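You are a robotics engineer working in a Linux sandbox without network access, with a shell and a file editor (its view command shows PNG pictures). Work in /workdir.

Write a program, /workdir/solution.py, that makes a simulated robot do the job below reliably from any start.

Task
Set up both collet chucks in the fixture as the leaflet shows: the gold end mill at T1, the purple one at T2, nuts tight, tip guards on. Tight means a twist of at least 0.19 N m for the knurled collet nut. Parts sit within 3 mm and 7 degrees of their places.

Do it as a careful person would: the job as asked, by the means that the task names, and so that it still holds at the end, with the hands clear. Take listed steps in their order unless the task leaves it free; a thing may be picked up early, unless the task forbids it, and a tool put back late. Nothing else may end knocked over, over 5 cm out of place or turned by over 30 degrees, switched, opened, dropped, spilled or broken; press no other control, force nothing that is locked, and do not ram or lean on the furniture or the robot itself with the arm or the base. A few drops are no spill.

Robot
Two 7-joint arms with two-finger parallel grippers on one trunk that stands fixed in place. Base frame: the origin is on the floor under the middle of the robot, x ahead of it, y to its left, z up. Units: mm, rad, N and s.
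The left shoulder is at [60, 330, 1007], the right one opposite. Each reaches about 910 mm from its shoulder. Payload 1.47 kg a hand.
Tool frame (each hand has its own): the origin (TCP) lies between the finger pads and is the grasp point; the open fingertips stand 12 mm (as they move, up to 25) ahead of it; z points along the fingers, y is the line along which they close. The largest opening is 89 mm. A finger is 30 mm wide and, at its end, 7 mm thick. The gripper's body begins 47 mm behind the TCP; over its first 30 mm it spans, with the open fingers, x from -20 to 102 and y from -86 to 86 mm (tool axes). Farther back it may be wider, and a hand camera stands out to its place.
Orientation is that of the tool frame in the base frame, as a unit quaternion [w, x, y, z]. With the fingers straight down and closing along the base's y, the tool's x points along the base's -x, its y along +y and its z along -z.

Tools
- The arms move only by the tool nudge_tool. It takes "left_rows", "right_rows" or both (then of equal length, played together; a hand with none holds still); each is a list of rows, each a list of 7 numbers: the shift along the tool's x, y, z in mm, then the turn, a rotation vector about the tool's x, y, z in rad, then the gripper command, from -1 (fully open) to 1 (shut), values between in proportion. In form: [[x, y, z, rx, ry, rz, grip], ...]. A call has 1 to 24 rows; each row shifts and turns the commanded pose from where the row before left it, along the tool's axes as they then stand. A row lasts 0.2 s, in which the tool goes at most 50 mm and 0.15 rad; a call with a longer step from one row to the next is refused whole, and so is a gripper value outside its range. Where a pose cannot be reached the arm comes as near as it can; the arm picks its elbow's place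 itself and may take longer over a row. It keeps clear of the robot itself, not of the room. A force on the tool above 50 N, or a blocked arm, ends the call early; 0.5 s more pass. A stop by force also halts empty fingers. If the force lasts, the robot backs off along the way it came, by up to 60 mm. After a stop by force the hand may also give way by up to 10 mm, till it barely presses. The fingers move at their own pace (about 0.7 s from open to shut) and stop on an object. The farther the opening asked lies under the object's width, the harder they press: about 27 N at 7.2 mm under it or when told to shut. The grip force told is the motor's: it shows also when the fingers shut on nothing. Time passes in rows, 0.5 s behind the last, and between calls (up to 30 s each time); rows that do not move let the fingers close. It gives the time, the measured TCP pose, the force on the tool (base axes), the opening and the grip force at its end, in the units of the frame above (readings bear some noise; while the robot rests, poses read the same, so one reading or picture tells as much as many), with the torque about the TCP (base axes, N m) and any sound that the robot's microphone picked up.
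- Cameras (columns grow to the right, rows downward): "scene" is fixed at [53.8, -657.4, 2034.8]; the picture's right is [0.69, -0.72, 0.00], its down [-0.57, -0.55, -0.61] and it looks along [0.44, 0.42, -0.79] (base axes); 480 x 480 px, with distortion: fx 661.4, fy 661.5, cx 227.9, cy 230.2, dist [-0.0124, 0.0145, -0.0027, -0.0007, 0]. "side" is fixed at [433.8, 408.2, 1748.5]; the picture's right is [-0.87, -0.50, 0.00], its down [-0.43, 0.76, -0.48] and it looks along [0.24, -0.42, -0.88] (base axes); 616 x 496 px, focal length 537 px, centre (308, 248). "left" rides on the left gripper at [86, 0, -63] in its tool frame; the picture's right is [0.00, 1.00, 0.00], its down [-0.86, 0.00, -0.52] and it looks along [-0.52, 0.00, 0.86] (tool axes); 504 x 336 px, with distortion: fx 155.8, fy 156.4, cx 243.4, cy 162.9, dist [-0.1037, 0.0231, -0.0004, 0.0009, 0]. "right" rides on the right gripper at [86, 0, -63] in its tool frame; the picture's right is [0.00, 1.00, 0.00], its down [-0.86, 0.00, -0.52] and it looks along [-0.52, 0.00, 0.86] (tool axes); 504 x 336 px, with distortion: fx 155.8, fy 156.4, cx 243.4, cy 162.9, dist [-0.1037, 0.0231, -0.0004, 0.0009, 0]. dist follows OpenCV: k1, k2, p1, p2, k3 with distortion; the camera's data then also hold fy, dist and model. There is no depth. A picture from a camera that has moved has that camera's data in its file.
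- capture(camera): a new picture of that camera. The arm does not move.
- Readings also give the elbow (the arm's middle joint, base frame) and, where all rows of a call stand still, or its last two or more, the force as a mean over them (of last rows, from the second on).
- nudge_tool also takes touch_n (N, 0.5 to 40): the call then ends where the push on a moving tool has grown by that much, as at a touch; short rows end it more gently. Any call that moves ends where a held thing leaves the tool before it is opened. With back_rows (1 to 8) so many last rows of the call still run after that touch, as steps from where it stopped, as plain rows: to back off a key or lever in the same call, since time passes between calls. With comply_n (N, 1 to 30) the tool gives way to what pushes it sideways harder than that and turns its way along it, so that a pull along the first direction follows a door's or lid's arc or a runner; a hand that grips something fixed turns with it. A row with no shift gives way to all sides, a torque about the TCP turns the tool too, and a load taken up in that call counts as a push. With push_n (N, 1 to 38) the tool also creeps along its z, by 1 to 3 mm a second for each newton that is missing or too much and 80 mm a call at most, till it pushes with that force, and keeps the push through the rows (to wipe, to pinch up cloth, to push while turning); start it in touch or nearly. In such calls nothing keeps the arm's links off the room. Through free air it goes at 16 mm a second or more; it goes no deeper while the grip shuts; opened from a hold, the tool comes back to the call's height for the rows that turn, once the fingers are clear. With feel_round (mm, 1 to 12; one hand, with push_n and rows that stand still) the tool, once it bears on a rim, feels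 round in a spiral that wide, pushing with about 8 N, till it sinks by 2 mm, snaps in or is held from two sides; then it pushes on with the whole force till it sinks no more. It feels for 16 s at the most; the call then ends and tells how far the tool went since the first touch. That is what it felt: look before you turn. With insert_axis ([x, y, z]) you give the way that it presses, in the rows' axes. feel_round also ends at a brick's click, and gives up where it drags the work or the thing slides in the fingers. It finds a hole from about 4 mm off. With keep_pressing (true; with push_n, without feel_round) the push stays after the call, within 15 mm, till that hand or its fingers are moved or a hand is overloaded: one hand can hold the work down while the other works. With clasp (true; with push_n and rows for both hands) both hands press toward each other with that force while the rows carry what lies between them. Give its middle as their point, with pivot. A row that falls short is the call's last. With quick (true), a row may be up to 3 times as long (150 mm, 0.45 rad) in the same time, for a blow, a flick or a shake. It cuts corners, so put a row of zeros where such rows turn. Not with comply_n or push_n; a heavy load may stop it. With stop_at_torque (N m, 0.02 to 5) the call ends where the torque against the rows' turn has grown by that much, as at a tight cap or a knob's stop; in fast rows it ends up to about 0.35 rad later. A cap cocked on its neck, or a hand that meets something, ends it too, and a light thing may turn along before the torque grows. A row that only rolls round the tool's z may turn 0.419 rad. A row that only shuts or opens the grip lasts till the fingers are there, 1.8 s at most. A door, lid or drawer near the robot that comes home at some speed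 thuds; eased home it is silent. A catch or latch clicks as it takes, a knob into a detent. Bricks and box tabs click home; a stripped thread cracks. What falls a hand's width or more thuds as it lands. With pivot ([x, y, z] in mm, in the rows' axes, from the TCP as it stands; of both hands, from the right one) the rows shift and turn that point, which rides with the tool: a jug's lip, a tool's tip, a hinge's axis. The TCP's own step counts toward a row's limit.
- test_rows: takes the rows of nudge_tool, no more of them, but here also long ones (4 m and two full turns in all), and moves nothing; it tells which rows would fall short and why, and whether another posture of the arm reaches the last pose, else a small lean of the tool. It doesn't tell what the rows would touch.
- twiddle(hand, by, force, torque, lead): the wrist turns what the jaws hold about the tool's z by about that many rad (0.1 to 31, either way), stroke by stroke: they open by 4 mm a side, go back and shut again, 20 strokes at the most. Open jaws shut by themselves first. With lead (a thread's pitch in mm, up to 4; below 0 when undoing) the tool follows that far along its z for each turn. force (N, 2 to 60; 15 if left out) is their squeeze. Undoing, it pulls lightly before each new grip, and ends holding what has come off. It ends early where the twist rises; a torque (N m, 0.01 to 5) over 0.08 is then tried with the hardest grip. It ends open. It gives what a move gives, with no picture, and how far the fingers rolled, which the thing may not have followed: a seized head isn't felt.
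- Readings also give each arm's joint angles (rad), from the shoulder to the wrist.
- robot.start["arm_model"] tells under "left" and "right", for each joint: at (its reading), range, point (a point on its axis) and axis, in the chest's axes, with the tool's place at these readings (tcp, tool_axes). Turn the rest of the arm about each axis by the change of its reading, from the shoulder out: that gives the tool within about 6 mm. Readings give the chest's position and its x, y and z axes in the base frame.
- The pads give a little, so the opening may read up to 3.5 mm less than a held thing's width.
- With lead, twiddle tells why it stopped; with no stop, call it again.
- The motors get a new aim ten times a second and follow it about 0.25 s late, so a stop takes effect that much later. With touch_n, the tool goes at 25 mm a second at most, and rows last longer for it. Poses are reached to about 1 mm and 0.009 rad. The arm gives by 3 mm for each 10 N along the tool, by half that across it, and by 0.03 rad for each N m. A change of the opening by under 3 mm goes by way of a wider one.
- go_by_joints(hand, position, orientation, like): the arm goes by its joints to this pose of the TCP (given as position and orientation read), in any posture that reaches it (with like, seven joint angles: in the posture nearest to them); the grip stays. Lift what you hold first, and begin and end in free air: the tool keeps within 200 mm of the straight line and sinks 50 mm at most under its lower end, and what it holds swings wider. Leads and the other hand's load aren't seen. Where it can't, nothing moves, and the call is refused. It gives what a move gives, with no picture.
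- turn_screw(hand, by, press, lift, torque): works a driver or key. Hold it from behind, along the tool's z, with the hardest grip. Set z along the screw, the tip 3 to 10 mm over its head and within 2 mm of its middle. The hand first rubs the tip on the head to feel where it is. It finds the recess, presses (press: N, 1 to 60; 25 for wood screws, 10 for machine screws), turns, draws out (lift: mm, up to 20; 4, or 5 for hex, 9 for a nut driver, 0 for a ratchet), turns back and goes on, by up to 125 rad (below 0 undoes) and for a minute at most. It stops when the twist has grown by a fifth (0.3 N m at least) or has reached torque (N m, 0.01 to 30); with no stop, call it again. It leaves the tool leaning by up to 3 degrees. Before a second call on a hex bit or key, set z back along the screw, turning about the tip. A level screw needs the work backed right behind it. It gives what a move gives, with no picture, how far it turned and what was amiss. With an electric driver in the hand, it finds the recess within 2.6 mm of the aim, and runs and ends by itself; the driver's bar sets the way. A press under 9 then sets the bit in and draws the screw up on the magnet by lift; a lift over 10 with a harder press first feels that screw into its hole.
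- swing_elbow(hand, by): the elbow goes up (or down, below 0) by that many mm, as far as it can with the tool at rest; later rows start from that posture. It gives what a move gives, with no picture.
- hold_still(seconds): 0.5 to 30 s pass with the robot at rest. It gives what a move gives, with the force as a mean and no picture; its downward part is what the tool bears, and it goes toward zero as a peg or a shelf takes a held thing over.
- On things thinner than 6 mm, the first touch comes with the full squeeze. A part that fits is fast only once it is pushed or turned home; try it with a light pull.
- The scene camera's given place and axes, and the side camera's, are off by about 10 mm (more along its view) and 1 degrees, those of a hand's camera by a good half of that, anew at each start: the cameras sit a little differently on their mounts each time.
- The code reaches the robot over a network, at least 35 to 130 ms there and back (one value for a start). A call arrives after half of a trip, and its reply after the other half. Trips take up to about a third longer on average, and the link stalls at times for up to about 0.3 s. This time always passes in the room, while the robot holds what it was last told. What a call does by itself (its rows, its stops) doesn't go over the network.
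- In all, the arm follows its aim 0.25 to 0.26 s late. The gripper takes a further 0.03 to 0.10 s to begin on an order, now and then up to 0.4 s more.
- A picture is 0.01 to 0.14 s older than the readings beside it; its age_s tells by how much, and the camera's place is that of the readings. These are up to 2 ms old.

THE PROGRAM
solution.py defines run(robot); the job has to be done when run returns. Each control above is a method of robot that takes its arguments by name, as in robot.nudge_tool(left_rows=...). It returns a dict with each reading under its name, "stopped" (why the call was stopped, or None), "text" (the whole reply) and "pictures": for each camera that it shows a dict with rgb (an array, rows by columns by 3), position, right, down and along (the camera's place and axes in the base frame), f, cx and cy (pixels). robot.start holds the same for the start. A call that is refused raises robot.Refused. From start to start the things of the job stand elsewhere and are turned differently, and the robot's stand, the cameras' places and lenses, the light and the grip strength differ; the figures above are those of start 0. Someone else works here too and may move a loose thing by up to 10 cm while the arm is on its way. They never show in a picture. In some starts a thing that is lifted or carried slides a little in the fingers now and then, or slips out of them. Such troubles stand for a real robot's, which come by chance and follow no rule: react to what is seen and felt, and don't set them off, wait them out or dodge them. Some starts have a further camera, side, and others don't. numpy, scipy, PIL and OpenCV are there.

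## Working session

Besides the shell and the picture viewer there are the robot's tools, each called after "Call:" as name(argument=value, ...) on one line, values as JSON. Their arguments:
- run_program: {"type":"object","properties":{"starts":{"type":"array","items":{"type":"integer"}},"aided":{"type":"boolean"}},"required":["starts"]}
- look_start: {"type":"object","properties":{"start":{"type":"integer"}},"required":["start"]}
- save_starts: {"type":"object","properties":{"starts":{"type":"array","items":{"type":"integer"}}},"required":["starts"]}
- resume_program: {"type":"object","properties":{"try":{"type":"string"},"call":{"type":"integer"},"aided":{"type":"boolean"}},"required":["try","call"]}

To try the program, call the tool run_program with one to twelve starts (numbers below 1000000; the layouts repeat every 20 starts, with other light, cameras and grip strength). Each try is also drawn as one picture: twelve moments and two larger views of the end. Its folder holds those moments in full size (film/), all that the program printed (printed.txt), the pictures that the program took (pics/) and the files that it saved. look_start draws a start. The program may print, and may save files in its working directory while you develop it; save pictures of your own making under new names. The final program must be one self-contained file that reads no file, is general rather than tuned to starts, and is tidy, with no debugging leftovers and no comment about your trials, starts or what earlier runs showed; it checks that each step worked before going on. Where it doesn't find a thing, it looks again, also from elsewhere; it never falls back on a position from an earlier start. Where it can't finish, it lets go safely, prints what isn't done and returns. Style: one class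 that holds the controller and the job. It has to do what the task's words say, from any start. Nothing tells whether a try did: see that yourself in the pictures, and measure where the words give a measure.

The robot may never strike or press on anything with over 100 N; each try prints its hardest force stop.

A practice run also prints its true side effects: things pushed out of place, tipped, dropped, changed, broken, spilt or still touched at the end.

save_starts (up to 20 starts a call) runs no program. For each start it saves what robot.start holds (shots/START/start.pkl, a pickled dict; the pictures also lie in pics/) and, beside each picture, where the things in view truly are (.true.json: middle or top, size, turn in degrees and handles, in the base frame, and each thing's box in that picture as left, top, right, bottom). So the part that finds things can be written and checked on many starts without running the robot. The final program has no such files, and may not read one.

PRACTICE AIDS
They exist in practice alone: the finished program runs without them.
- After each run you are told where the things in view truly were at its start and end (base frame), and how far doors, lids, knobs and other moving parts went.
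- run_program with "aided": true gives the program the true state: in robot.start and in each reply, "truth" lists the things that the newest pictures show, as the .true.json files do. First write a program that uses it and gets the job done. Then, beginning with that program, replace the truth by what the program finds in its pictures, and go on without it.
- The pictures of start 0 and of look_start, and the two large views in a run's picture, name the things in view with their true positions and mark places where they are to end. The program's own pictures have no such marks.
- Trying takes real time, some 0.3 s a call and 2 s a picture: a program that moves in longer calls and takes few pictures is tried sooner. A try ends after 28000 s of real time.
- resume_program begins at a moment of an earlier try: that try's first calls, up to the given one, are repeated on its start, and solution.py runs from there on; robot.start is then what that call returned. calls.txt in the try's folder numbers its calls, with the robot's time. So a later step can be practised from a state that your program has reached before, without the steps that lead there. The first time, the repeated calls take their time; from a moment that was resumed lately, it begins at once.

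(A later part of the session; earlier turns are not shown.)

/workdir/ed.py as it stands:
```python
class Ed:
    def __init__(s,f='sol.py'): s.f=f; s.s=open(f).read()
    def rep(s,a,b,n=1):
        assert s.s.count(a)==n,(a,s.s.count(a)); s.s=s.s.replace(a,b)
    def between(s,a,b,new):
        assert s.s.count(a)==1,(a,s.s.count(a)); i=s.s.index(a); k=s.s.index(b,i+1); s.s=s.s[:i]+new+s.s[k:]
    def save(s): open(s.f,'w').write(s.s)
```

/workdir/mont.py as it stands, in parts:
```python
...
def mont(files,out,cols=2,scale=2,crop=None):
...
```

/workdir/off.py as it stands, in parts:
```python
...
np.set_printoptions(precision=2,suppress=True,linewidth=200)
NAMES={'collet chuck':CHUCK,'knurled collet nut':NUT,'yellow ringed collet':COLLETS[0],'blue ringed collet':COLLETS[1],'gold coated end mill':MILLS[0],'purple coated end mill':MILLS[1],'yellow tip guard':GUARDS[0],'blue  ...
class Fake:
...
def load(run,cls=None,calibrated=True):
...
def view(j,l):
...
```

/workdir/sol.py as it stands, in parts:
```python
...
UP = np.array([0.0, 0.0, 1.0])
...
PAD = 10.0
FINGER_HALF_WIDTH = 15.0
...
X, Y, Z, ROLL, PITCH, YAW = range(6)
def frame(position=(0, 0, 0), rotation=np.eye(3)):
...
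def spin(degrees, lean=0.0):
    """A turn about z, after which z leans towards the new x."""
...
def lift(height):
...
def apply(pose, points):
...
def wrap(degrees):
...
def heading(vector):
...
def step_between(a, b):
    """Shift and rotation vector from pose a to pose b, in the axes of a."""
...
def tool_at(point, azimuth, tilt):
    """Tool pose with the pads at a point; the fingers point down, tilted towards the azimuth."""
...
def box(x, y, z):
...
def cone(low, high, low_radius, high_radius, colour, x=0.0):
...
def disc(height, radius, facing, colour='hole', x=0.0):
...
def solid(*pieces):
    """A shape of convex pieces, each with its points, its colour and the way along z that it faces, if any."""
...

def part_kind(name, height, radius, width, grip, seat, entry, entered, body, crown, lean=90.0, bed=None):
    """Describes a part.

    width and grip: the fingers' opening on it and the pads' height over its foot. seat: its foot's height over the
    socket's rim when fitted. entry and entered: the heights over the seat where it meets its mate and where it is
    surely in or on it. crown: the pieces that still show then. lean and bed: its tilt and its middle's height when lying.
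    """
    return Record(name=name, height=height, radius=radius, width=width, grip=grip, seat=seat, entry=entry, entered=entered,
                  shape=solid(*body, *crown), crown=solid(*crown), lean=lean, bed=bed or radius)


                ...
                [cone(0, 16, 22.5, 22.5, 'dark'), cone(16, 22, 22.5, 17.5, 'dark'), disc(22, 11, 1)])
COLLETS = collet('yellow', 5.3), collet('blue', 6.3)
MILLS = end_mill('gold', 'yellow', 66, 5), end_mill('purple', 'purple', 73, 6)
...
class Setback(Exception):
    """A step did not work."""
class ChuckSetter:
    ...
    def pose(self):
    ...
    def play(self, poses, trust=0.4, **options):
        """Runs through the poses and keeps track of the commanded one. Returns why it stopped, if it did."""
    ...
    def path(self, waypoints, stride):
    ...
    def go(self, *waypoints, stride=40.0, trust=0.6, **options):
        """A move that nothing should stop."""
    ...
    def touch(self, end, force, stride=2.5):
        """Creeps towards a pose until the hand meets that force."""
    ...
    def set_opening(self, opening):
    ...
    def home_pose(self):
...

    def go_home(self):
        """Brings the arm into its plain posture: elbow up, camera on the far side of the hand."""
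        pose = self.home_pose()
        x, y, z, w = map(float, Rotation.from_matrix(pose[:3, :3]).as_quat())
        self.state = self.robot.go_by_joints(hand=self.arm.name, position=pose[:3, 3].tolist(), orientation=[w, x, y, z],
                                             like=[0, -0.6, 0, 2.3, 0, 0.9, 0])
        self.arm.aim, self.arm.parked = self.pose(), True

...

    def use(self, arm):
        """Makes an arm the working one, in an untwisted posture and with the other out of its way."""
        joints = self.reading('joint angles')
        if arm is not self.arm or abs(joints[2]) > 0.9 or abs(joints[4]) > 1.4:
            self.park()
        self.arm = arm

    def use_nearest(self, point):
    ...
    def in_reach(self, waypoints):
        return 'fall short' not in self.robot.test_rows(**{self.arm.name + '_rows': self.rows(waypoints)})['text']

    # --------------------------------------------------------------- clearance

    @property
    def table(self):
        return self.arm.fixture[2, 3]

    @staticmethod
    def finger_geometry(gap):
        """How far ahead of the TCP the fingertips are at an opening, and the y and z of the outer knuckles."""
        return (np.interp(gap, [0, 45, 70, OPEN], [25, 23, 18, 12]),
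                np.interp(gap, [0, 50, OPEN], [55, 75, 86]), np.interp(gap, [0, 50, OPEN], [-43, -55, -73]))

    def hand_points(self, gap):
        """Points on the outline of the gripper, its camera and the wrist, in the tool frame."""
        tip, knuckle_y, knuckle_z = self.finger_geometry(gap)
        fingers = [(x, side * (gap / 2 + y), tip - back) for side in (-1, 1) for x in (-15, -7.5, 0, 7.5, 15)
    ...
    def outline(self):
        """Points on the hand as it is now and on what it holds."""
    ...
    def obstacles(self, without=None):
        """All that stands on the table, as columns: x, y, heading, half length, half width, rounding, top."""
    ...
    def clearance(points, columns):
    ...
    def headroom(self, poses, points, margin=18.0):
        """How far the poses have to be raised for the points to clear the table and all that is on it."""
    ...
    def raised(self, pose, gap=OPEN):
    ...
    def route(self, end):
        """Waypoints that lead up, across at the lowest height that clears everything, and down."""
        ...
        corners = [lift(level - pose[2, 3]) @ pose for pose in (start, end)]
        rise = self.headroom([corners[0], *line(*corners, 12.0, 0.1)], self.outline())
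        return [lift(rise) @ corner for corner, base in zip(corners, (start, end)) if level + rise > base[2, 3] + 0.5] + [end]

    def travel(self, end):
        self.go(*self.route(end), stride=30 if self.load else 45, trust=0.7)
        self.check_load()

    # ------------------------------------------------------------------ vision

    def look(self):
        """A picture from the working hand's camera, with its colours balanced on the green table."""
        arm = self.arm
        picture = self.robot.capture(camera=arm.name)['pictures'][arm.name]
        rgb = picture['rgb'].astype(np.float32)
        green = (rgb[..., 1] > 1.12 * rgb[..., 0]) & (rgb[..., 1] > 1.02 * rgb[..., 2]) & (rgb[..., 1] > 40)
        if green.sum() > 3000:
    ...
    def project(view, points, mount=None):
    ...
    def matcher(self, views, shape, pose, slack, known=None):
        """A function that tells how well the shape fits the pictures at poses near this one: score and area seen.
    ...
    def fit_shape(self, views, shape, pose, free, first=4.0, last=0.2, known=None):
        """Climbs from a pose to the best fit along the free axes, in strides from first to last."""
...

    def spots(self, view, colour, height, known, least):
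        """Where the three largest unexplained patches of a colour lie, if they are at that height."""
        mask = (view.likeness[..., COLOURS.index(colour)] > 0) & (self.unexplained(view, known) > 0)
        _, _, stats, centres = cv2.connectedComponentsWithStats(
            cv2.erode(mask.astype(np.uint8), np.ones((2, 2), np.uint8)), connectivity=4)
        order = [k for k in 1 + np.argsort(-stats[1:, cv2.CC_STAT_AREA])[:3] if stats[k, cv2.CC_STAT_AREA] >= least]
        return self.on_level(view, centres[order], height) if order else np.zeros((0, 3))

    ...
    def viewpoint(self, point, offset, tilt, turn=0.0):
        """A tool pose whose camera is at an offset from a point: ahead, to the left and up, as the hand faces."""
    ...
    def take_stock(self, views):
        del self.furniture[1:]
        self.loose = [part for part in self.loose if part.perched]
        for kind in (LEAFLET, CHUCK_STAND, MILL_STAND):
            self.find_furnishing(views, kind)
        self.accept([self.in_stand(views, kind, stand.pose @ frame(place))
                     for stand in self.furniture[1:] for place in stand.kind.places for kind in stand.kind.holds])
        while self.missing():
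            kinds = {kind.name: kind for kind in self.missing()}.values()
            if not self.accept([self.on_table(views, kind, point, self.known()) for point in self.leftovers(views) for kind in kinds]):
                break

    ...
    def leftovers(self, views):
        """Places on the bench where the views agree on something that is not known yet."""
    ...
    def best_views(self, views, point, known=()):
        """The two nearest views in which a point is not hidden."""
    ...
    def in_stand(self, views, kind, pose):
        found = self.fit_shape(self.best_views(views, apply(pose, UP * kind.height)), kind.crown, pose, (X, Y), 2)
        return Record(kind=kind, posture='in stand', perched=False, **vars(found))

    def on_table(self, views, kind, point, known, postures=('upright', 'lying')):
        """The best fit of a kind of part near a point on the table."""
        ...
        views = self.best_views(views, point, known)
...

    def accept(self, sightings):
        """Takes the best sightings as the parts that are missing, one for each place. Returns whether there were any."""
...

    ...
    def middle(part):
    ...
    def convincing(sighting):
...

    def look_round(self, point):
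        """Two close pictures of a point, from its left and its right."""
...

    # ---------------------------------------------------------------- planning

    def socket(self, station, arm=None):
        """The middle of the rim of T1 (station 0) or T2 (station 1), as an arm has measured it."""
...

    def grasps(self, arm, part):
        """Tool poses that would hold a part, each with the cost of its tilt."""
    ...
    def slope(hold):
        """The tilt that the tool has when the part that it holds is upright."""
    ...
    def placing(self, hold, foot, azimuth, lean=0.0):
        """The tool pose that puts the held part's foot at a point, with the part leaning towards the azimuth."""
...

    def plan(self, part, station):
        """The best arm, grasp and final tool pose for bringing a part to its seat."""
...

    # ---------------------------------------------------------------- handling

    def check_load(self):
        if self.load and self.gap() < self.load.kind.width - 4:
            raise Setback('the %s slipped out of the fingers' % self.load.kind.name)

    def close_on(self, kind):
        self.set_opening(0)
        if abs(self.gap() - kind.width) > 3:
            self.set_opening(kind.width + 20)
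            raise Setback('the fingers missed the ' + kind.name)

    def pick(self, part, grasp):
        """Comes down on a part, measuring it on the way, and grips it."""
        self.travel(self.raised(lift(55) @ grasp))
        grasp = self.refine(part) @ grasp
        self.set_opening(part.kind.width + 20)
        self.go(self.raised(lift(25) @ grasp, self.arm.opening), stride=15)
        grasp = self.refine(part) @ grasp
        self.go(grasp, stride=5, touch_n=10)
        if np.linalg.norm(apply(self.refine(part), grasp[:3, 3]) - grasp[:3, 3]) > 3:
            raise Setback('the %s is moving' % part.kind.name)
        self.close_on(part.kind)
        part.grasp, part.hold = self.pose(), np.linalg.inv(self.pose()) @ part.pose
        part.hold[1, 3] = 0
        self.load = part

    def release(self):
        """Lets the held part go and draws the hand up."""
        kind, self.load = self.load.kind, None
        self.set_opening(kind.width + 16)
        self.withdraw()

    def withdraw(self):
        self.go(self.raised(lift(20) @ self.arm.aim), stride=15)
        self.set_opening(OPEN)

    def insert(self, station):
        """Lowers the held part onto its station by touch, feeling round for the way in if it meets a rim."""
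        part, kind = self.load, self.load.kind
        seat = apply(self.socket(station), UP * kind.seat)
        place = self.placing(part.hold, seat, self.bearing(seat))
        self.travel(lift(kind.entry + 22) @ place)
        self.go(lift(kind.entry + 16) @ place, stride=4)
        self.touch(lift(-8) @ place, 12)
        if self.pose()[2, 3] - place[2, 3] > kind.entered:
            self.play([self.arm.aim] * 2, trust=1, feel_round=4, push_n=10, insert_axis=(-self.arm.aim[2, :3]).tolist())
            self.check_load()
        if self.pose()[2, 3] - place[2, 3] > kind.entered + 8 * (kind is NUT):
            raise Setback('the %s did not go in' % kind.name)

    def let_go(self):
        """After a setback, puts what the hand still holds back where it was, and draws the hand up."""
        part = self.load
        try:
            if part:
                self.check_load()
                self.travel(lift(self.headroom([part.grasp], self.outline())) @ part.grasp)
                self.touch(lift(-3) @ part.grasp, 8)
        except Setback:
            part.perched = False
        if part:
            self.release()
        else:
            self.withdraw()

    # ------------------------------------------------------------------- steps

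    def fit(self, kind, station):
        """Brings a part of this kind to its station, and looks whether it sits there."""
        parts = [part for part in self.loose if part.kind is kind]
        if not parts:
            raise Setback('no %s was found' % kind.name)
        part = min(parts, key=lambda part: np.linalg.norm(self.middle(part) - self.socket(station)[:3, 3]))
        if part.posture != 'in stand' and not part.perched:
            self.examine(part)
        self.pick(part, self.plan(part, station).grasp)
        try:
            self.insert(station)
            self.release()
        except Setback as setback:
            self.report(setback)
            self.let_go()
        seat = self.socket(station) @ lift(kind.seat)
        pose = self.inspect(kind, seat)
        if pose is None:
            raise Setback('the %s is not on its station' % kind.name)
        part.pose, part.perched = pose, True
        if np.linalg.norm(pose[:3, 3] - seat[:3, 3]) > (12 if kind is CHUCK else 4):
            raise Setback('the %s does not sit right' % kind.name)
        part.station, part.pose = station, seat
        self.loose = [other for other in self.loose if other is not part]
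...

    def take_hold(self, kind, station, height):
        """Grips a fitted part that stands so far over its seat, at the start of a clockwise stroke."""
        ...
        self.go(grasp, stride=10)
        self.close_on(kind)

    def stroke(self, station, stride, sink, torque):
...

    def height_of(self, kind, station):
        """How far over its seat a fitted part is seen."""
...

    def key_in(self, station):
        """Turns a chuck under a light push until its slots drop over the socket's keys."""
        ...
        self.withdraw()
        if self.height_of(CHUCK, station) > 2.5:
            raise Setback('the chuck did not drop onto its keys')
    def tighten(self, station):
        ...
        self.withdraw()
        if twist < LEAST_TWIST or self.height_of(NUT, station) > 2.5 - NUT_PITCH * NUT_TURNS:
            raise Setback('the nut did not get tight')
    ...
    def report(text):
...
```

```bash
cd /workdir && ls shots | head -30; cat > ik.py <<'E'
import pickle,numpy as np
from sol import *
S=pickle.load(open('/workdir/shots/0/start.pkl','rb'))
def fk(name,q):
    m=S['arm_model'][name]; T=frame(S['chest position'],np.array(S['chest axes']).T)
    for a,p,ax,x in zip(m['at'],m['point'],m['axis'],q):
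        T=T@frame(p,Rotation.from_rotvec(np.array(ax)*(x-a)).as_matrix())@frame(-np.array(p))
    return T@frame(m['tcp'],np.array(m['tool_axes']).T)
def ik(name,pose,q0=(0,-.3,0,1.8,0,.9,0)):
    f=lambda q:np.r_[step_between(fk(name,q),pose)*[1,1,1,200,200,200],q[2]*20]
    r=least_squares(f,q0); return r.x,np.linalg.norm(r.fun[:6])
if __name__=='__main__':
    np.set_printoptions(precision=0,suppress=True,linewidth=200)
    print(S['arm_model']['left'])
    for z in (760,900):
      for d in (480,560,640,720,800):
        o=[]
        for t in (-35,-15,0,24,36,50,60,75,85):
            q,e=ik('left',tool_at(np.array([60+d,330,z]),0,t)); o.append('%4.0f'%np.degrees(q[5]) if e<1 else '   -')
        print(z,d,*o,np.degrees(q))
E
python ik.py; python - <<'E'
import pickle,numpy as np
np.set_printoptions(precision=0,suppress=True,linewidth=200)
L=pickle.load(open('/workdir/runs/021_start7/log.pkl','rb'))
for i,l in enumerate(L):
    if 'refine' in l[0] and i%3==0 or i in(19,20,30,31): print(i,l[0],np.degrees(l[3][l[1]+'_joint angles']))
E
```

```text
0
1
10
11
12
13
14
15
16
17
18
19
2
3
4
5
6
7
8
9
{'at': [0.93148, -0.18309, -0.41556, 1.95267, -0.07522, 1.35734, -2.60298], 'range': [[-3.05433, 3.05433], [-2.02458, 2.05949], [-3.05433, 3.05433], [-0.05236, 3.15905], [-3.05433, 3.05433], [-1.65806, 3.10669], [-3.05433, 3.05433]], 'point': [[60.0, 330.0, 0.0], [60.0, 330.0, 0.0], [28.2, 372.8, 288.1], [73.4, 347.5, 296.8], [377.8, 172.6, 299.8], [377.8, 172.6, 299.8], [443.1, 133.6, 202.8]], 'axis': [[0.0, 0.0, -1.0], [0.8025, 0.5966, 0.0], [0.1086, -0.1461, -0.9833], [0.4974, 0.8644, -0.0735], [-0.8392, 0.5009, 0.2119], [0.5126, 0.8587, 0.0], [0.0, 0.0, 1.0]], 'slides': [False, False, False, False, False, False, False], 'tcp': [443.1, 133.6, 53.0], 'tool_axes': [[-1.0, -0.0004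, 0.0], [-0.0004, 1.0, 0.0], [0.0, 0.0, -1.0]]}
760 480   86   56   33   -8  -31  -59  -77  -99 -110 [   0.   72.    0.  134.    0. -110.    0.]
760 560  107   66   41   -0  -22  -47  -64  -86  -97 [  0.  70.   0. 122.   0. -97.   0.]
760 640    -   83   51    9  -13  -37  -53  -73  -84 [  0.  72.  -0. 107.   0. -84.  -0.]
760 720    -    -   72   19   -2  -26  -41  -61  -71 [  0.  78.  -0.  88.   0. -71.  -0.]
760 800    -    -    -   36   11  -13  -28  -46  -54 [  0.  89.  -0.  60.   0. -54.  -0.]
900 480  103   75   54   18   -2  -30  -52  -83 -100 [   0.   40.   -0.  154.    0. -100.    0.]
900 560    -   83   59   21    0  -26  -45  -72  -87 [  0.  41.  -0. 141.   0. -87.  -0.]
900 640    -    -   68   26    5  -19  -37  -62  -76 [  0.  46.   0. 125.   0. -76.  -0.]
900 720    -    -    -   35   13  -12  -28  -52  -65 [  0.  53.   0. 106.   0. -65.  -0.]
900 800    -    -    -   51   24   -1  -18  -40  -52 [  0.  63.   0.  83.   0. -52.  -0.]
18 fit pick refine c [  1.  29.  11. 107. -39.  15.  42.]
19 fit inspect look_round c [  3.  39.  28.  92. -32.  26.  19.]
20 fit inspect look_round c [ 16.  39.  30.  91. -37.  28.  24.]
24 fit pick refine c [-10.  19.  16. 111. -10.  27.   7.]
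30 fit examine look_round yc [-10.  16.  12. 133.  -6.  22.  -1.]
31 fit examine look_round yc [  6.  16.  16. 133. -13.  23.  15.]
33 fit pick refine yc [  2.  19.  10. 130. -15.   8.  12.]
39 fit pick refine bc [ -8.  22.   7. 122.  -8.  13.   5.]
45 fit pick refine gem [  3.  39.  -3.  89. -14.  31.  33.]
51 fit pick refine pem [-9. 37.  4. 98. -5. 21.  3.]
57 fit pick refine n [ 17.  29.  18. 118. -33.  11.  25.]
66 fit pick refine n [ -3.  17.   7. 138. -14.   1.  11.]
75 fit pick refine ytg [ -5.  19.   5. 133. -11.   4.   9.]
81 fit pick refine btg [-11.  10.   6. 141.  -3.   5.   2.]
```

```bash
cd /workdir
cat > t1.py <<'E'
from off import *
ims=[]
def add(run,idx):
    j,L=load(run)
    for i in idx:
        v=view(j,L[i])
        ts=[t for t in L[i][4] if t['name']=='knurled collet nut']
        P=[j.project(v,np.array([t['centre']]))[0] for t in ts]
        if not ts: continue
        k=np.argmin([np.linalg.norm(np.array(t['centre'])-v.camera[:3,3]) if t['centre'][2]<800 else 999 for t in ts]); c=P[k].astype(int); t=ts[k]
        R=45;z=5.3
        im=np.clip(v.rgb*1.6,0,255).astype(np.uint8)[max(c[1]-R,0):c[1]+R,max(c[0]-R,0):c[0]+R,::-1]
        im=cv2.resize(im,(480,480),interpolation=cv2.INTER_CUBIC)
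        cv2.putText(im,f"{run} {i} tilt{t['tilt']} z{t['centre'][2]}",(4,14),0,.5,(0,255,255),1); ims.append(im)
add('017_start7',[80,81,82,83,84]); add('021_start7',[54,55,58,63,64]); add('021_start10',[54,55])
mont(ims,'v/a.png',4,1)
E
OMP_NUM_THREADS=1 python t1.py
```

```text
(no output)
```

View /workdir/v/a.png

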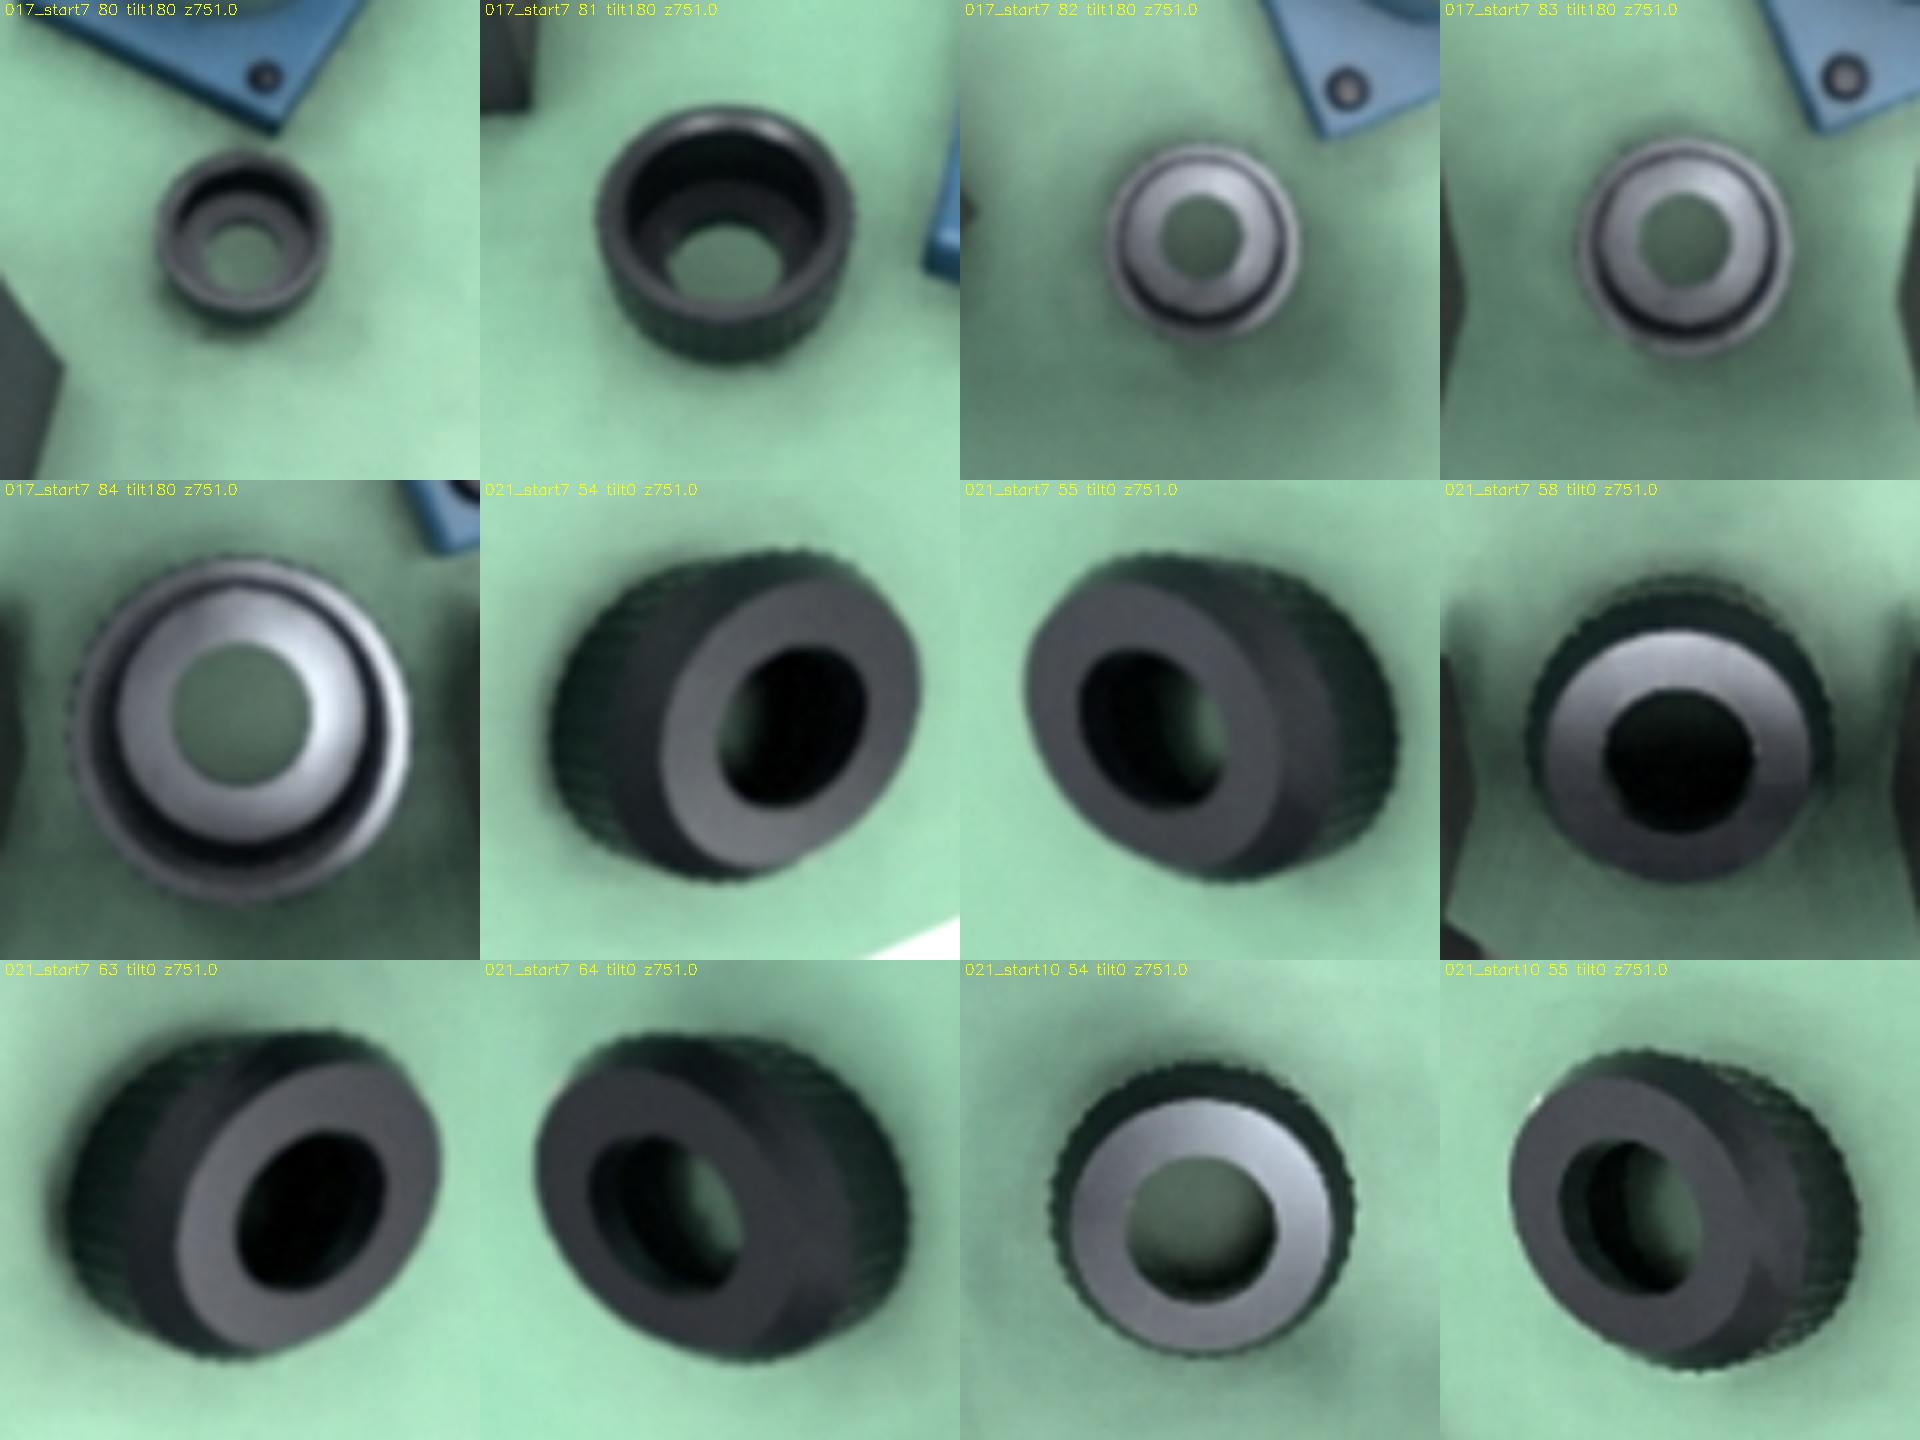

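```bash
cd /workdir && cp sol.py old/sol_021b.py && cat > e1.py <<'E'
from ed import Ed
e=Ed()
e.between('def part_kind(', 'COLLETS = collet', '''def lies(pose):
    return abs(pose[2, 2]) < 0.7


def part_kind(name, body, crown, **figures):
    """Describes a part by its pieces, of which the crown still shows when it is fitted, and by these figures:

    width, grip: the fingers' opening on it and the pads' height over its foot; side_width, side_grip: the same when it lies.
    lean, bed: its tilt and the height of its middle when it lies. seat: its foot's height over the socket's rim when fitted.
    entry, entered: the heights over the seat where it meets its mate and where it is surely in or on it.
    proof: how well the crown must match a picture to show that it is fitted.
    """
    figures = {'side_width': figures['width'], 'lean': 90, 'bed': figures['radius'], **figures}
    return Record(name=name, shape=solid(*body, *crown), crown=solid(*crown), **figures)


def collet(colour, bore):
    return part_kind(colour + ' collet',
                     [disc(0, bore, -1), cone(0, 14, 11.7, 12.3, 'steel'), cone(14, 18, 12.4, 12.4, colour + ' ring'),
                      cone(18, 27, 12.4, 12.7, 'steel')],
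                     [cone(27, 33, 12.7, 12.9, 'steel'), cone(33, 36, 10, 9, colour + ' ring'), disc(36, bore, 1)],
                     height=36, radius=13, bed=12.5, width=25.5, grip=36, side_grip=34, seat=26, entry=26, entered=18, proof=0.42)


def end_mill(coating, colour, height, radius):
    return part_kind(coating + ' end mill', [cone(0, height - 24.5, radius, radius, 'steel')],
                     [cone(height - 24.5, height, radius - 0.4, radius - 0.4, colour)],
                     height=height, radius=radius, width=2 * radius, grip=height - 2, side_grip=height - 14,
                     seat=26, entry=36, entered=24, proof=0.45)


def guard(colour, radius, seat):
    return part_kind(colour + ' tip guard', [disc(0, radius - 3, -1)], [cone(0, 25, radius, radius, colour)],
                     height=25, radius=radius, width=2 * radius, grip=27, side_grip=18, seat=seat, entry=22, entered=15, proof=0.66)


CHUCK = part_kind('chuck', [cone(0, 15, 5.5, 4, 'dark'), cone(15, 66, 9, 16, 'steel'), cone(66, 84, 25, 25, 'dark'),
                            cone(84, 104, 17.5, 17.5, 'steel')], [cone(104, 118, 17, 17, 'bright'), disc(118, 13.9, 1, 'steel')],
                  height=118, radius=25, lean=73, bed=22, width=34, grip=108, side_width=49, side_grip=85,
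                  seat=-66, entry=74, entered=20, proof=0.65)
NUT = part_kind('nut', [disc(0, 17.5, -1)], [cone(0, 16, 22.5, 22.5, 'dark'), cone(16, 22, 22.5, 17.5, 'dark'), disc(22, 11, 1)],
                height=22, radius=22.5, width=44, grip=21, side_grip=12, seat=46, entry=48, entered=13, proof=0.48)
''')
e.rep("+ 8 * (kind is NUT):",":")
e.rep("entered :","entered:")
e.rep("""        if self.pose()[2, 3] - place[2, 3] > kind.entered:
            self.play(""","""        if self.pose()[2, 3] - place[2, 3] > kind.entered:
            self.play(""")
e.between("    def go_home(self):","    def use(self, arm):",'''    def go_by_joints(self, pose, wrist=0.9):
        """Goes to a pose in the plain posture: elbow up, camera on the far side of the hand, the wrist bent by about so much."""
        x, y, z, w = map(float, Rotation.from_matrix(pose[:3, :3]).as_quat())
        like = [-float(np.radians(self.bearing(pose[:3, 3]))), 0.3, 0, 2.3, 0, wrist, 0]
        self.state = self.robot.go_by_joints(hand=self.arm.name, position=pose[:3, 3].tolist(), orientation=[w, x, y, z], like=like)
        self.arm.aim, self.arm.parked = self.pose(), False

    def go_home(self):
        self.go_by_joints(self.home_pose())
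        self.arm.parked = True

    def park(self):
        if not self.arm.parked:
            self.bend_wrist(self.home_pose())
            self.play(self.path(self.route(self.home_pose()), 45))
            self.go_home()

''')
e.between("    def travel(self, end):","    # ------------------------------------------------------------------ vision",'''    def points_ahead(self, pose):
        return (spin(self.bearing(pose[:3, 3]))[:3, 0] @ pose[:3, 2]) > np.sin(np.radians(50))

    def bend_wrist(self, end):
        """Changes between fingers that point down and ahead, if the end needs it. Rows would twist the wrist as it straightens."""
        ahead = [pose for pose in (self.arm.aim, end) if self.points_ahead(pose)]
        if len(ahead) == 1:
            azimuth = self.bearing(ahead[0][:3, 3])
            point = np.r_[apply(ahead[0], -110 * UP)[:2], self.table + 225]
            stages = [(tool_at(point, azimuth, 22), 0.4), (tool_at(point, azimuth, 70), -0.9)]
            (first, _), second = stages if ahead[0] is end else stages[::-1]
            self.go(*self.route(first), stride=30)
            self.go_by_joints(*second)

    def travel(self, end):
        self.bend_wrist(end)
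        self.go(*self.route(end), stride=30 if self.load else 45, trust=0.7)
        self.check_load()

''')
e.rep("""    def spots(self, view""",'''    def hole_contrast(self, views, shape, pose, shifts):
        """For each shift of the pose, how clearly the shape's holes are darker than their rims, from -1 to 1."""
        contrasts = []
        for view, (rows, _, facing) in itertools.product(views, shape.pieces):
            circle = apply(pose, shape.points[rows])
            centre = circle.mean(0)
            if facing * (view.camera[:3, 3] - centre) @ pose[:3, 2] > 0:
                outward = 1.2 * (circle - centre) / np.linalg.norm(circle[0] - centre)
                rim, hole = [cv2.remap(view.rgb.mean(2), self.project(view, (points + shifts[:, None]).reshape(-1, 3))
                                       .astype(np.float32).reshape(len(shifts), -1, 2), None, cv2.INTER_LINEAR)
                             for points in (circle + outward, circle - outward)]
                contrasts.append(np.clip(np.log((rim + 10) / (hole + 10)) / 0.15, -1, 1).mean(1))
        return np.mean(contrasts, axis=0) if contrasts else np.zeros(len(shifts))

    def spots(self, view''')
e.rep("self.loose = [part for part in self.loose if part.perched]","self.loose = [part for part in self.loose if part.support == 'station']")
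e.rep("Record(kind=kind, posture='in stand', perched=False, **vars(found))","Record(kind=kind, support='stand', **vars(found))")
e.between("    def on_table(self","    def accept(self",'''    def on_table(self, views, kind, point, known):
        """The best fit of a kind of part near a point on the table: upright, lying or upside down."""
        spot = frame((*point[:2], self.table))
        lying = [self.lying_at(spot, kind, angle) for angle in range(0, 360, 20)]
        starts = [(spot, (X, Y), 1.05), (self.flipped(spot, kind), (X, Y), 1.0),
                  (max(lying, key=self.matcher(views, kind.shape, lying[0], kind.height / 2, known)), (X, Y, YAW), 0.96)]
        fits = [(self.fit_shape(views, kind.shape, pose, free, 4, 0.5, known), odds) for pose, free, odds in starts]
        return Record(kind=kind, support='table', **vars(max(fits, key=lambda fit: fit[0].score * fit[1])[0]))

    @staticmethod
    def lying_at(spot, kind, azimuth):
        return spot @ lift(kind.bed) @ spin(azimuth, kind.lean) @ lift(-kind.height / 2)

    @staticmethod
    def flipped(pose, kind):
        return pose @ lift(kind.height) @ spin(0, 180)

''')
e.rep("""            if not self.accept([self.on_table(views, kind, point, self.known()) for point in self.leftovers(views) for kind in kinds]):
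""","""            if not self.accept([self.on_table(self.best_views(views, point, self.known()), kind, point, self.known())
                                for point in self.leftovers(views) for kind in kinds]):
""")
e.between("    def look_round(self, point):","    # ---------------------------------------------------------------- planning",'''    def look_round(self, point, direction=90.0):
        """Two close pictures of a point, from both ends of a line that runs in a direction from the arm's own."""
        views = []
        for side in (self.arm.side, -self.arm.side):
            ahead, aside, _ = spin(direction)[:3, 0] * side * 95
            tilt = np.clip((np.linalg.norm((point - self.arm.shoulder)[:2]) + ahead) / 10 - 46, 6, 30)
            self.travel(self.viewpoint(point, (ahead - 115 * np.tan(np.radians(tilt - 13)) * abs(aside) / 95, aside, 115), tilt, aside / 16))
            views.append(self.look())
        return views

    def examine(self, part):
        """Looks closely how a part stands or lies on the table; one that lies is looked at from its ends too."""
        kind, point, known = part.kind, self.middle(part), self.known(without=part)
        self.use_nearest(point)
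        views = self.look_round(point)
        found = self.on_table(views, kind, point, known)
        direction = wrap(2 * (heading(found.pose[:3, 2]) - self.bearing(point))) / 2
        if self.convincing(found) and lies(found.pose) and abs(direction) < 55:
            views += self.look_round(self.middle(found), direction)
            found = self.on_table(views, kind, self.middle(found), known)
        if not self.convincing(found):
            raise Setback('the %s is no longer where it was' % kind.name)
        part.pose = found.pose
        if kind is NUT:
            shifts = box(*[np.arange(-3, 4)] * 3)
            part.pose = max(found.pose, self.flipped(found.pose, kind), key=lambda pose: self.hole_contrast(views, kind.shape, pose, shifts).max())

    def refine(self, part):
        """Measures a loose part anew from where the hand is. Returns the shift in its place."""
        shape = part.kind.shape if part.support == 'table' else part.kind.crown
        found = self.fit_shape([self.look()], shape, part.pose, (X, Y, YAW) if lies(part.pose) else (X, Y))
        found.kind, shift = part.kind, found.pose @ np.linalg.inv(part.pose)
        if not self.convincing(found) or np.linalg.norm(self.middle(found) - self.middle(part)) > 10:
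            raise Setback('the %s is no longer where it was' % part.kind.name)
        part.pose = found.pose
        return shift

    def inspect(self, kind, station):
        """Looks from two sides for a part on its station. Returns how far from its seat it stands."""
        seat = self.socket(station) @ lift(kind.seat)
        views = self.look_round(apply(seat, UP * kind.height))
        if kind is CHUCK:
            shifts = box(np.arange(-3, 4), np.arange(-3, 4), np.arange(-4, 17, 0.5))
            found = zip(self.hole_contrast(views, kind.crown, seat, shifts), shifts)
        else:
            fits = [self.fit_shape(views, kind.crown, lift(height) @ seat, (X, Y, Z), 2) for height in np.linspace(0, kind.entry * 0.75, 4)]
            found = [(fit.quality, (fit.pose - seat)[:3, 3]) for fit in fits]
        found = [(quality, offset) for quality, offset in found if np.hypot(*offset[:2]) < 9 and offset[2] > -9]
        quality, offset = max(found, key=lambda sighting: sighting[0], default=(0, None))
        if quality < kind.proof:
            raise Setback('the %s is not on its station' % kind.name)
        return offset

''')
e.between("    def grasps(self, arm, part):","    @staticmethod\n    def slope",'''    def pad_height(self, tilt, gap):
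        """How high over the table the pads are when the fingertips touch it."""
        return FINGER_HALF_WIDTH * abs(np.sin(np.radians(tilt))) + (self.finger_geometry(gap)[0] - PAD) * np.cos(np.radians(tilt))

    @staticmethod
    def width_of(part):
        return part.kind.side_width if lies(part.pose) else part.kind.width

    def grasps(self, arm, part):
        """Tool poses that would hold a part, each with the cost of its tilt."""
        kind, axis, gap = part.kind, part.pose[:3, 2], self.width_of(part)
        bearing = self.bearing(self.middle(part), arm)
        if lies(part.pose):
            x, y, z = apply(part.pose, UP * kind.side_grip)
            return [(tool_at((x, y, max(z, self.table + self.pad_height(tilt, gap))), heading(axis) + turn, tilt), abs(tilt + 15) / 10)
                    for turn in (0, 180) for tilt in (-30, -22, -15, -10, 0, 15, 25, 35, 45)]
        if axis[2] < 0:
            point = frame((*self.middle(part)[:2], self.table + self.pad_height(55, gap) + 2))
            back = np.array([min(kind.radius - self.pad_height(-35, gap), 0), 0, 0])
            return [(tool_at(apply(point @ spin(bearing + turn), back), bearing + turn, 55), 0)
                    for turn in (*range(-120, -49, 10), *range(50, 121, 10))]
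        return [(tool_at(apply(part.pose, UP * kind.grip), bearing + turn, tilt), (tilt - 24) / 8)
                for tilt in (24, 28, 32, 36, 42) for turn in range(-90, 91, 10)]

''')
e.between("    def plan(self, part, station):","    # ---------------------------------------------------------------- handling",'''    def cost(self, arm, pose, gap, columns):
        """What speaks against a tool pose: the arm's strain, and nearness to the columns."""
        strain = self.strain(arm, pose)
        room = self.clearance(apply(pose, self.hand_points(gap + 20)), columns) if np.isfinite(strain) else 0
        return strain + (max(22 - room, 0) / 6) ** 2 if room > 2 else np.inf

    def plan(self, part, station):
        """The best arm and grasp for a part, and the hand's azimuth at the station; None if it has to be laid down first."""
        gap, columns, plans = self.width_of(part), self.obstacles(without=part), []
        for arm in self.arms:
            seat = apply(self.socket(station, arm), UP * part.kind.seat)
            beside = columns[np.linalg.norm(columns[:, :2] - seat[:2], axis=1) > 30]
            for grasp, cost in self.grasps(arm, part):
                hold, cost = np.linalg.inv(grasp) @ part.pose, cost + self.cost(arm, grasp, gap, columns)
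                if np.isfinite(cost) and 0 < self.slope(hold) < 81:
                    azimuths = self.bearing(seat, arm) + np.array((-20, -10, 0, 10, 20) if lies(part.pose) else (0,))
                    more, azimuth = min((self.cost(arm, self.placing(hold, seat, azimuth), gap, beside), azimuth) for azimuth in azimuths)
                    plans.append(Record(cost=cost + more, arm=arm, grasp=grasp, azimuth=azimuth))
                if part.pose[2, 2] < 0.7:
                    plans.append(Record(cost=cost + 15, arm=arm, grasp=grasp, azimuth=None))
        for plan in sorted((plan for plan in plans if np.isfinite(plan.cost)), key=lambda plan: plan.cost)[:25]:
            self.use(plan.arm)
            if self.in_reach([lift(80) @ plan.grasp, plan.grasp, lift(130) @ plan.grasp]):
                return plan
        raise Setback('there is no way to grasp the ' + part.kind.name)

    def resting_place(self):
        """A tool pose that lays the held part on a free spot, turned so that a second grasp can bring it upright."""
        part, kind, columns, places = self.load, self.load.kind, self.obstacles(), []
        way = np.sign(self.slope(part.hold))
        for spot in box(np.arange(-170, 1, 28), np.arange(-40, 401, 40) * self.arm.side, [0]) + self.arm.fixture[:3, 3]:
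            for azimuth in self.bearing(spot) + np.array((-100, -70, 70, 100)):
                lying = self.lying_at(frame(spot), kind, azimuth + 90 * (1 - way))
                place = self.placing(part.hold, lying[:3, 3], azimuth, way * kind.lean)
                second = tool_at(apply(lying, UP * kind.side_grip) + 12 * UP, heading(lying[:3, 2]), -15)
                cost = sum(self.cost(self.arm, pose, kind.side_width + 30, columns) for pose in (place, second))
                if np.isfinite(cost) and self.clearance(apply(lying, kind.shape.points), columns) > 25:
                    way_there = step_between(self.arm.aim, place)
                    places.append((cost + np.linalg.norm(way_there[:3]) / 150 + np.linalg.norm(way_there[3:]) / 2, place))
        for _, place in sorted(places, key=lambda place: place[0])[:25]:
            if self.in_reach([lift(60) @ self.arm.aim, lift(80) @ place, place]):
                return place
        raise Setback('there is no room to lay the %s down' % kind.name)

''')
e.between("    def check_load(self):","    def withdraw(self):",'''    def check_load(self):
        if self.load and self.gap() < self.load.gap - 4:
            raise Setback('the %s slipped out of the fingers' % self.load.kind.name)

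    def close_on(self, kind, width):
        self.set_opening(0)
        if abs(self.gap() - width) > 3:
            self.set_opening(width + 20)
            raise Setback('the fingers missed the ' + kind.name)

    def pick(self, part, grasp):
        """Comes down on a part, measuring it on the way, and grips it. A thin one that lies is taken with the tips on the table."""
        width = self.width_of(part)
        self.travel(self.raised(lift(55) @ grasp))
        grasp = self.refine(part) @ grasp
        self.set_opening(width + 20)
        self.go(self.raised(lift(25) @ grasp, self.arm.opening), stride=15)
        grasp = self.refine(part) @ grasp
        skims = apply(grasp, self.hand_points(width))[:, 2].min() < self.table + 1
        self.go(lift(5 * skims) @ grasp, stride=5, touch_n=10)
        if np.linalg.norm(apply(self.refine(part), grasp[:3, 3]) - grasp[:3, 3]) > 3:
            raise Setback('the %s is moving' % part.kind.name)
        if skims and self.touch(lift(-5) @ grasp, 3, stride=1):
            part.pose = lift(apply(self.pose(), self.hand_points(self.gap()))[:, 2].min() - self.table) @ part.pose
        self.close_on(part.kind, width)
        part.grasp, part.gap, part.hold = self.pose(), self.gap(), np.linalg.inv(self.pose()) @ part.pose
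        part.hold[1, 3] = 0
        self.load = part

    def release(self):
        """Lets the held part go and draws the hand up."""
        gap, self.load = self.load.gap, None
        self.set_opening(gap + 16)
        self.withdraw()

    def put_down(self, place):
        """Lowers the held part until it or the hand touches, and lets it go."""
        part = self.load
        self.travel(lift(self.headroom([place], self.outline())) @ place)
        self.touch(lift(-4) @ place, 6, stride=2)
        part.pose = self.pose() @ part.hold
        self.release()

''')
e.rep('''    def insert(self, station):''','''    def insert(self, station, azimuth):''')
e.rep("place = self.placing(part.hold, seat, self.bearing(seat))\n        self.travel","place = self.placing(part.hold, seat, azimuth)\n        self.travel")
e.between("    def let_go(self):","    def take_hold(",'''    def let_go(self):
        """After a setback, puts what the hand still holds back where it was, and draws the hand up."""
        part = self.load
        if part is None:
            return self.withdraw()
        try:
            self.check_load()
            self.put_down(part.grasp)
        except Setback:
            part.support = 'table'
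            if self.load:
                self.release()

    # ------------------------------------------------------------------- steps

    def fetch(self, part, station):
        """Takes a part into the hand so that it can be fitted, turning it on the table first if need be. Returns the plan."""
        for _ in range(3):
            if part.support == 'table':
                self.examine(part)
            plan = self.plan(part, station)
            self.pick(part, plan.grasp)
            if plan.azimuth is not None:
                return plan
            self.put_down(self.resting_place())
            part.support = 'table'
        raise Setback('the %s could not be turned upright' % part.kind.name)

    def fit(self, kind, station):
        """Brings a part of this kind to its station, and looks whether it sits there."""
        parts = [part for part in self.loose if part.kind is kind]
        if not parts:
            raise Setback('no %s was found' % kind.name)
        seat = self.socket(station) @ lift(kind.seat)
        part = min(parts, key=lambda part: np.linalg.norm(self.middle(part) - seat[:3, 3]) + 500 * (part.pose[2, 2] < 0.7))
        plan = self.fetch(part, station)
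        try:
            self.insert(station, plan.azimuth)
            self.release()
        except Setback as setback:
            self.report(setback)
            self.let_go()
        part.pose, part.support = seat, None
        offset = self.inspect(kind, station)
        part.pose, part.support = frame(offset) @ seat, 'station'
        if np.linalg.norm(offset) > (12 if kind is CHUCK else 4):
            raise Setback('the %s does not sit right' % kind.name)
        part.pose = seat
        self.loose = [other for other in self.loose if other is not part]
        self.fitted.append(part)

''')
e.rep("self.close_on(kind)\n","self.close_on(kind, kind.width)\n",2)
e.between("    def height_of(self","    def key_in(","")
e.rep("self.height_of(CHUCK, station) > 2.5","self.inspect(CHUCK, station)[2] > 2.5")
e.rep("self.height_of(NUT, station) >","self.inspect(NUT, station)[2] >")
e.save()
E
python e1.py && python -c "import sol" && python - <<'E'
import sys; sys.path.insert(0,'/workdir')
from ik import *
np.set_printoptions(precision=2,suppress=True)
for n,s in(('left',1),('right',-1)):
    print(S['arm_model'][n]['axis'][0])
    print(ik(n,tool_at(np.array([460,330*s,997.]),0,20)))
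    for t in (22,70): print(t,ik(n,tool_at(np.array([625,50*s,965.]),heading(np.array([565,-280*s])),t),(0.4*s,0.3,0,2.3,0,0,0)))
E
```

```text
[0.0, 0.0, -1.0]
(array([ 0.  , -0.53,  0.  ,  2.53, -0.  ,  0.79,  0.  ]), np.float64(4.1811521392844045e-13))
22 (array([ 0.46,  0.27, -0.  ,  1.82,  0.  ,  0.67,  0.  ]), np.float64(1.0546433130057997e-12))
70 (array([ 0.46,  0.36,  0.  ,  2.36,  0.  , -0.8 , -0.  ]), np.float64(1.364876292353603e-12))
[0.0, 0.0, 1.0]
(array([-0.  , -0.53, -0.  ,  2.53,  0.  ,  0.79, -0.  ]), np.float64(3.301537251307132e-13))
22 (array([ 0.46,  0.27,  0.  ,  1.82,  0.  ,  0.67, -0.  ]), np.float64(2.5963119361811034e-13))
70 (array([ 0.46,  0.36,  0.  ,  2.36, -0.  , -0.8 ,  0.  ]), np.float64(4.883004414858134e-13))
```

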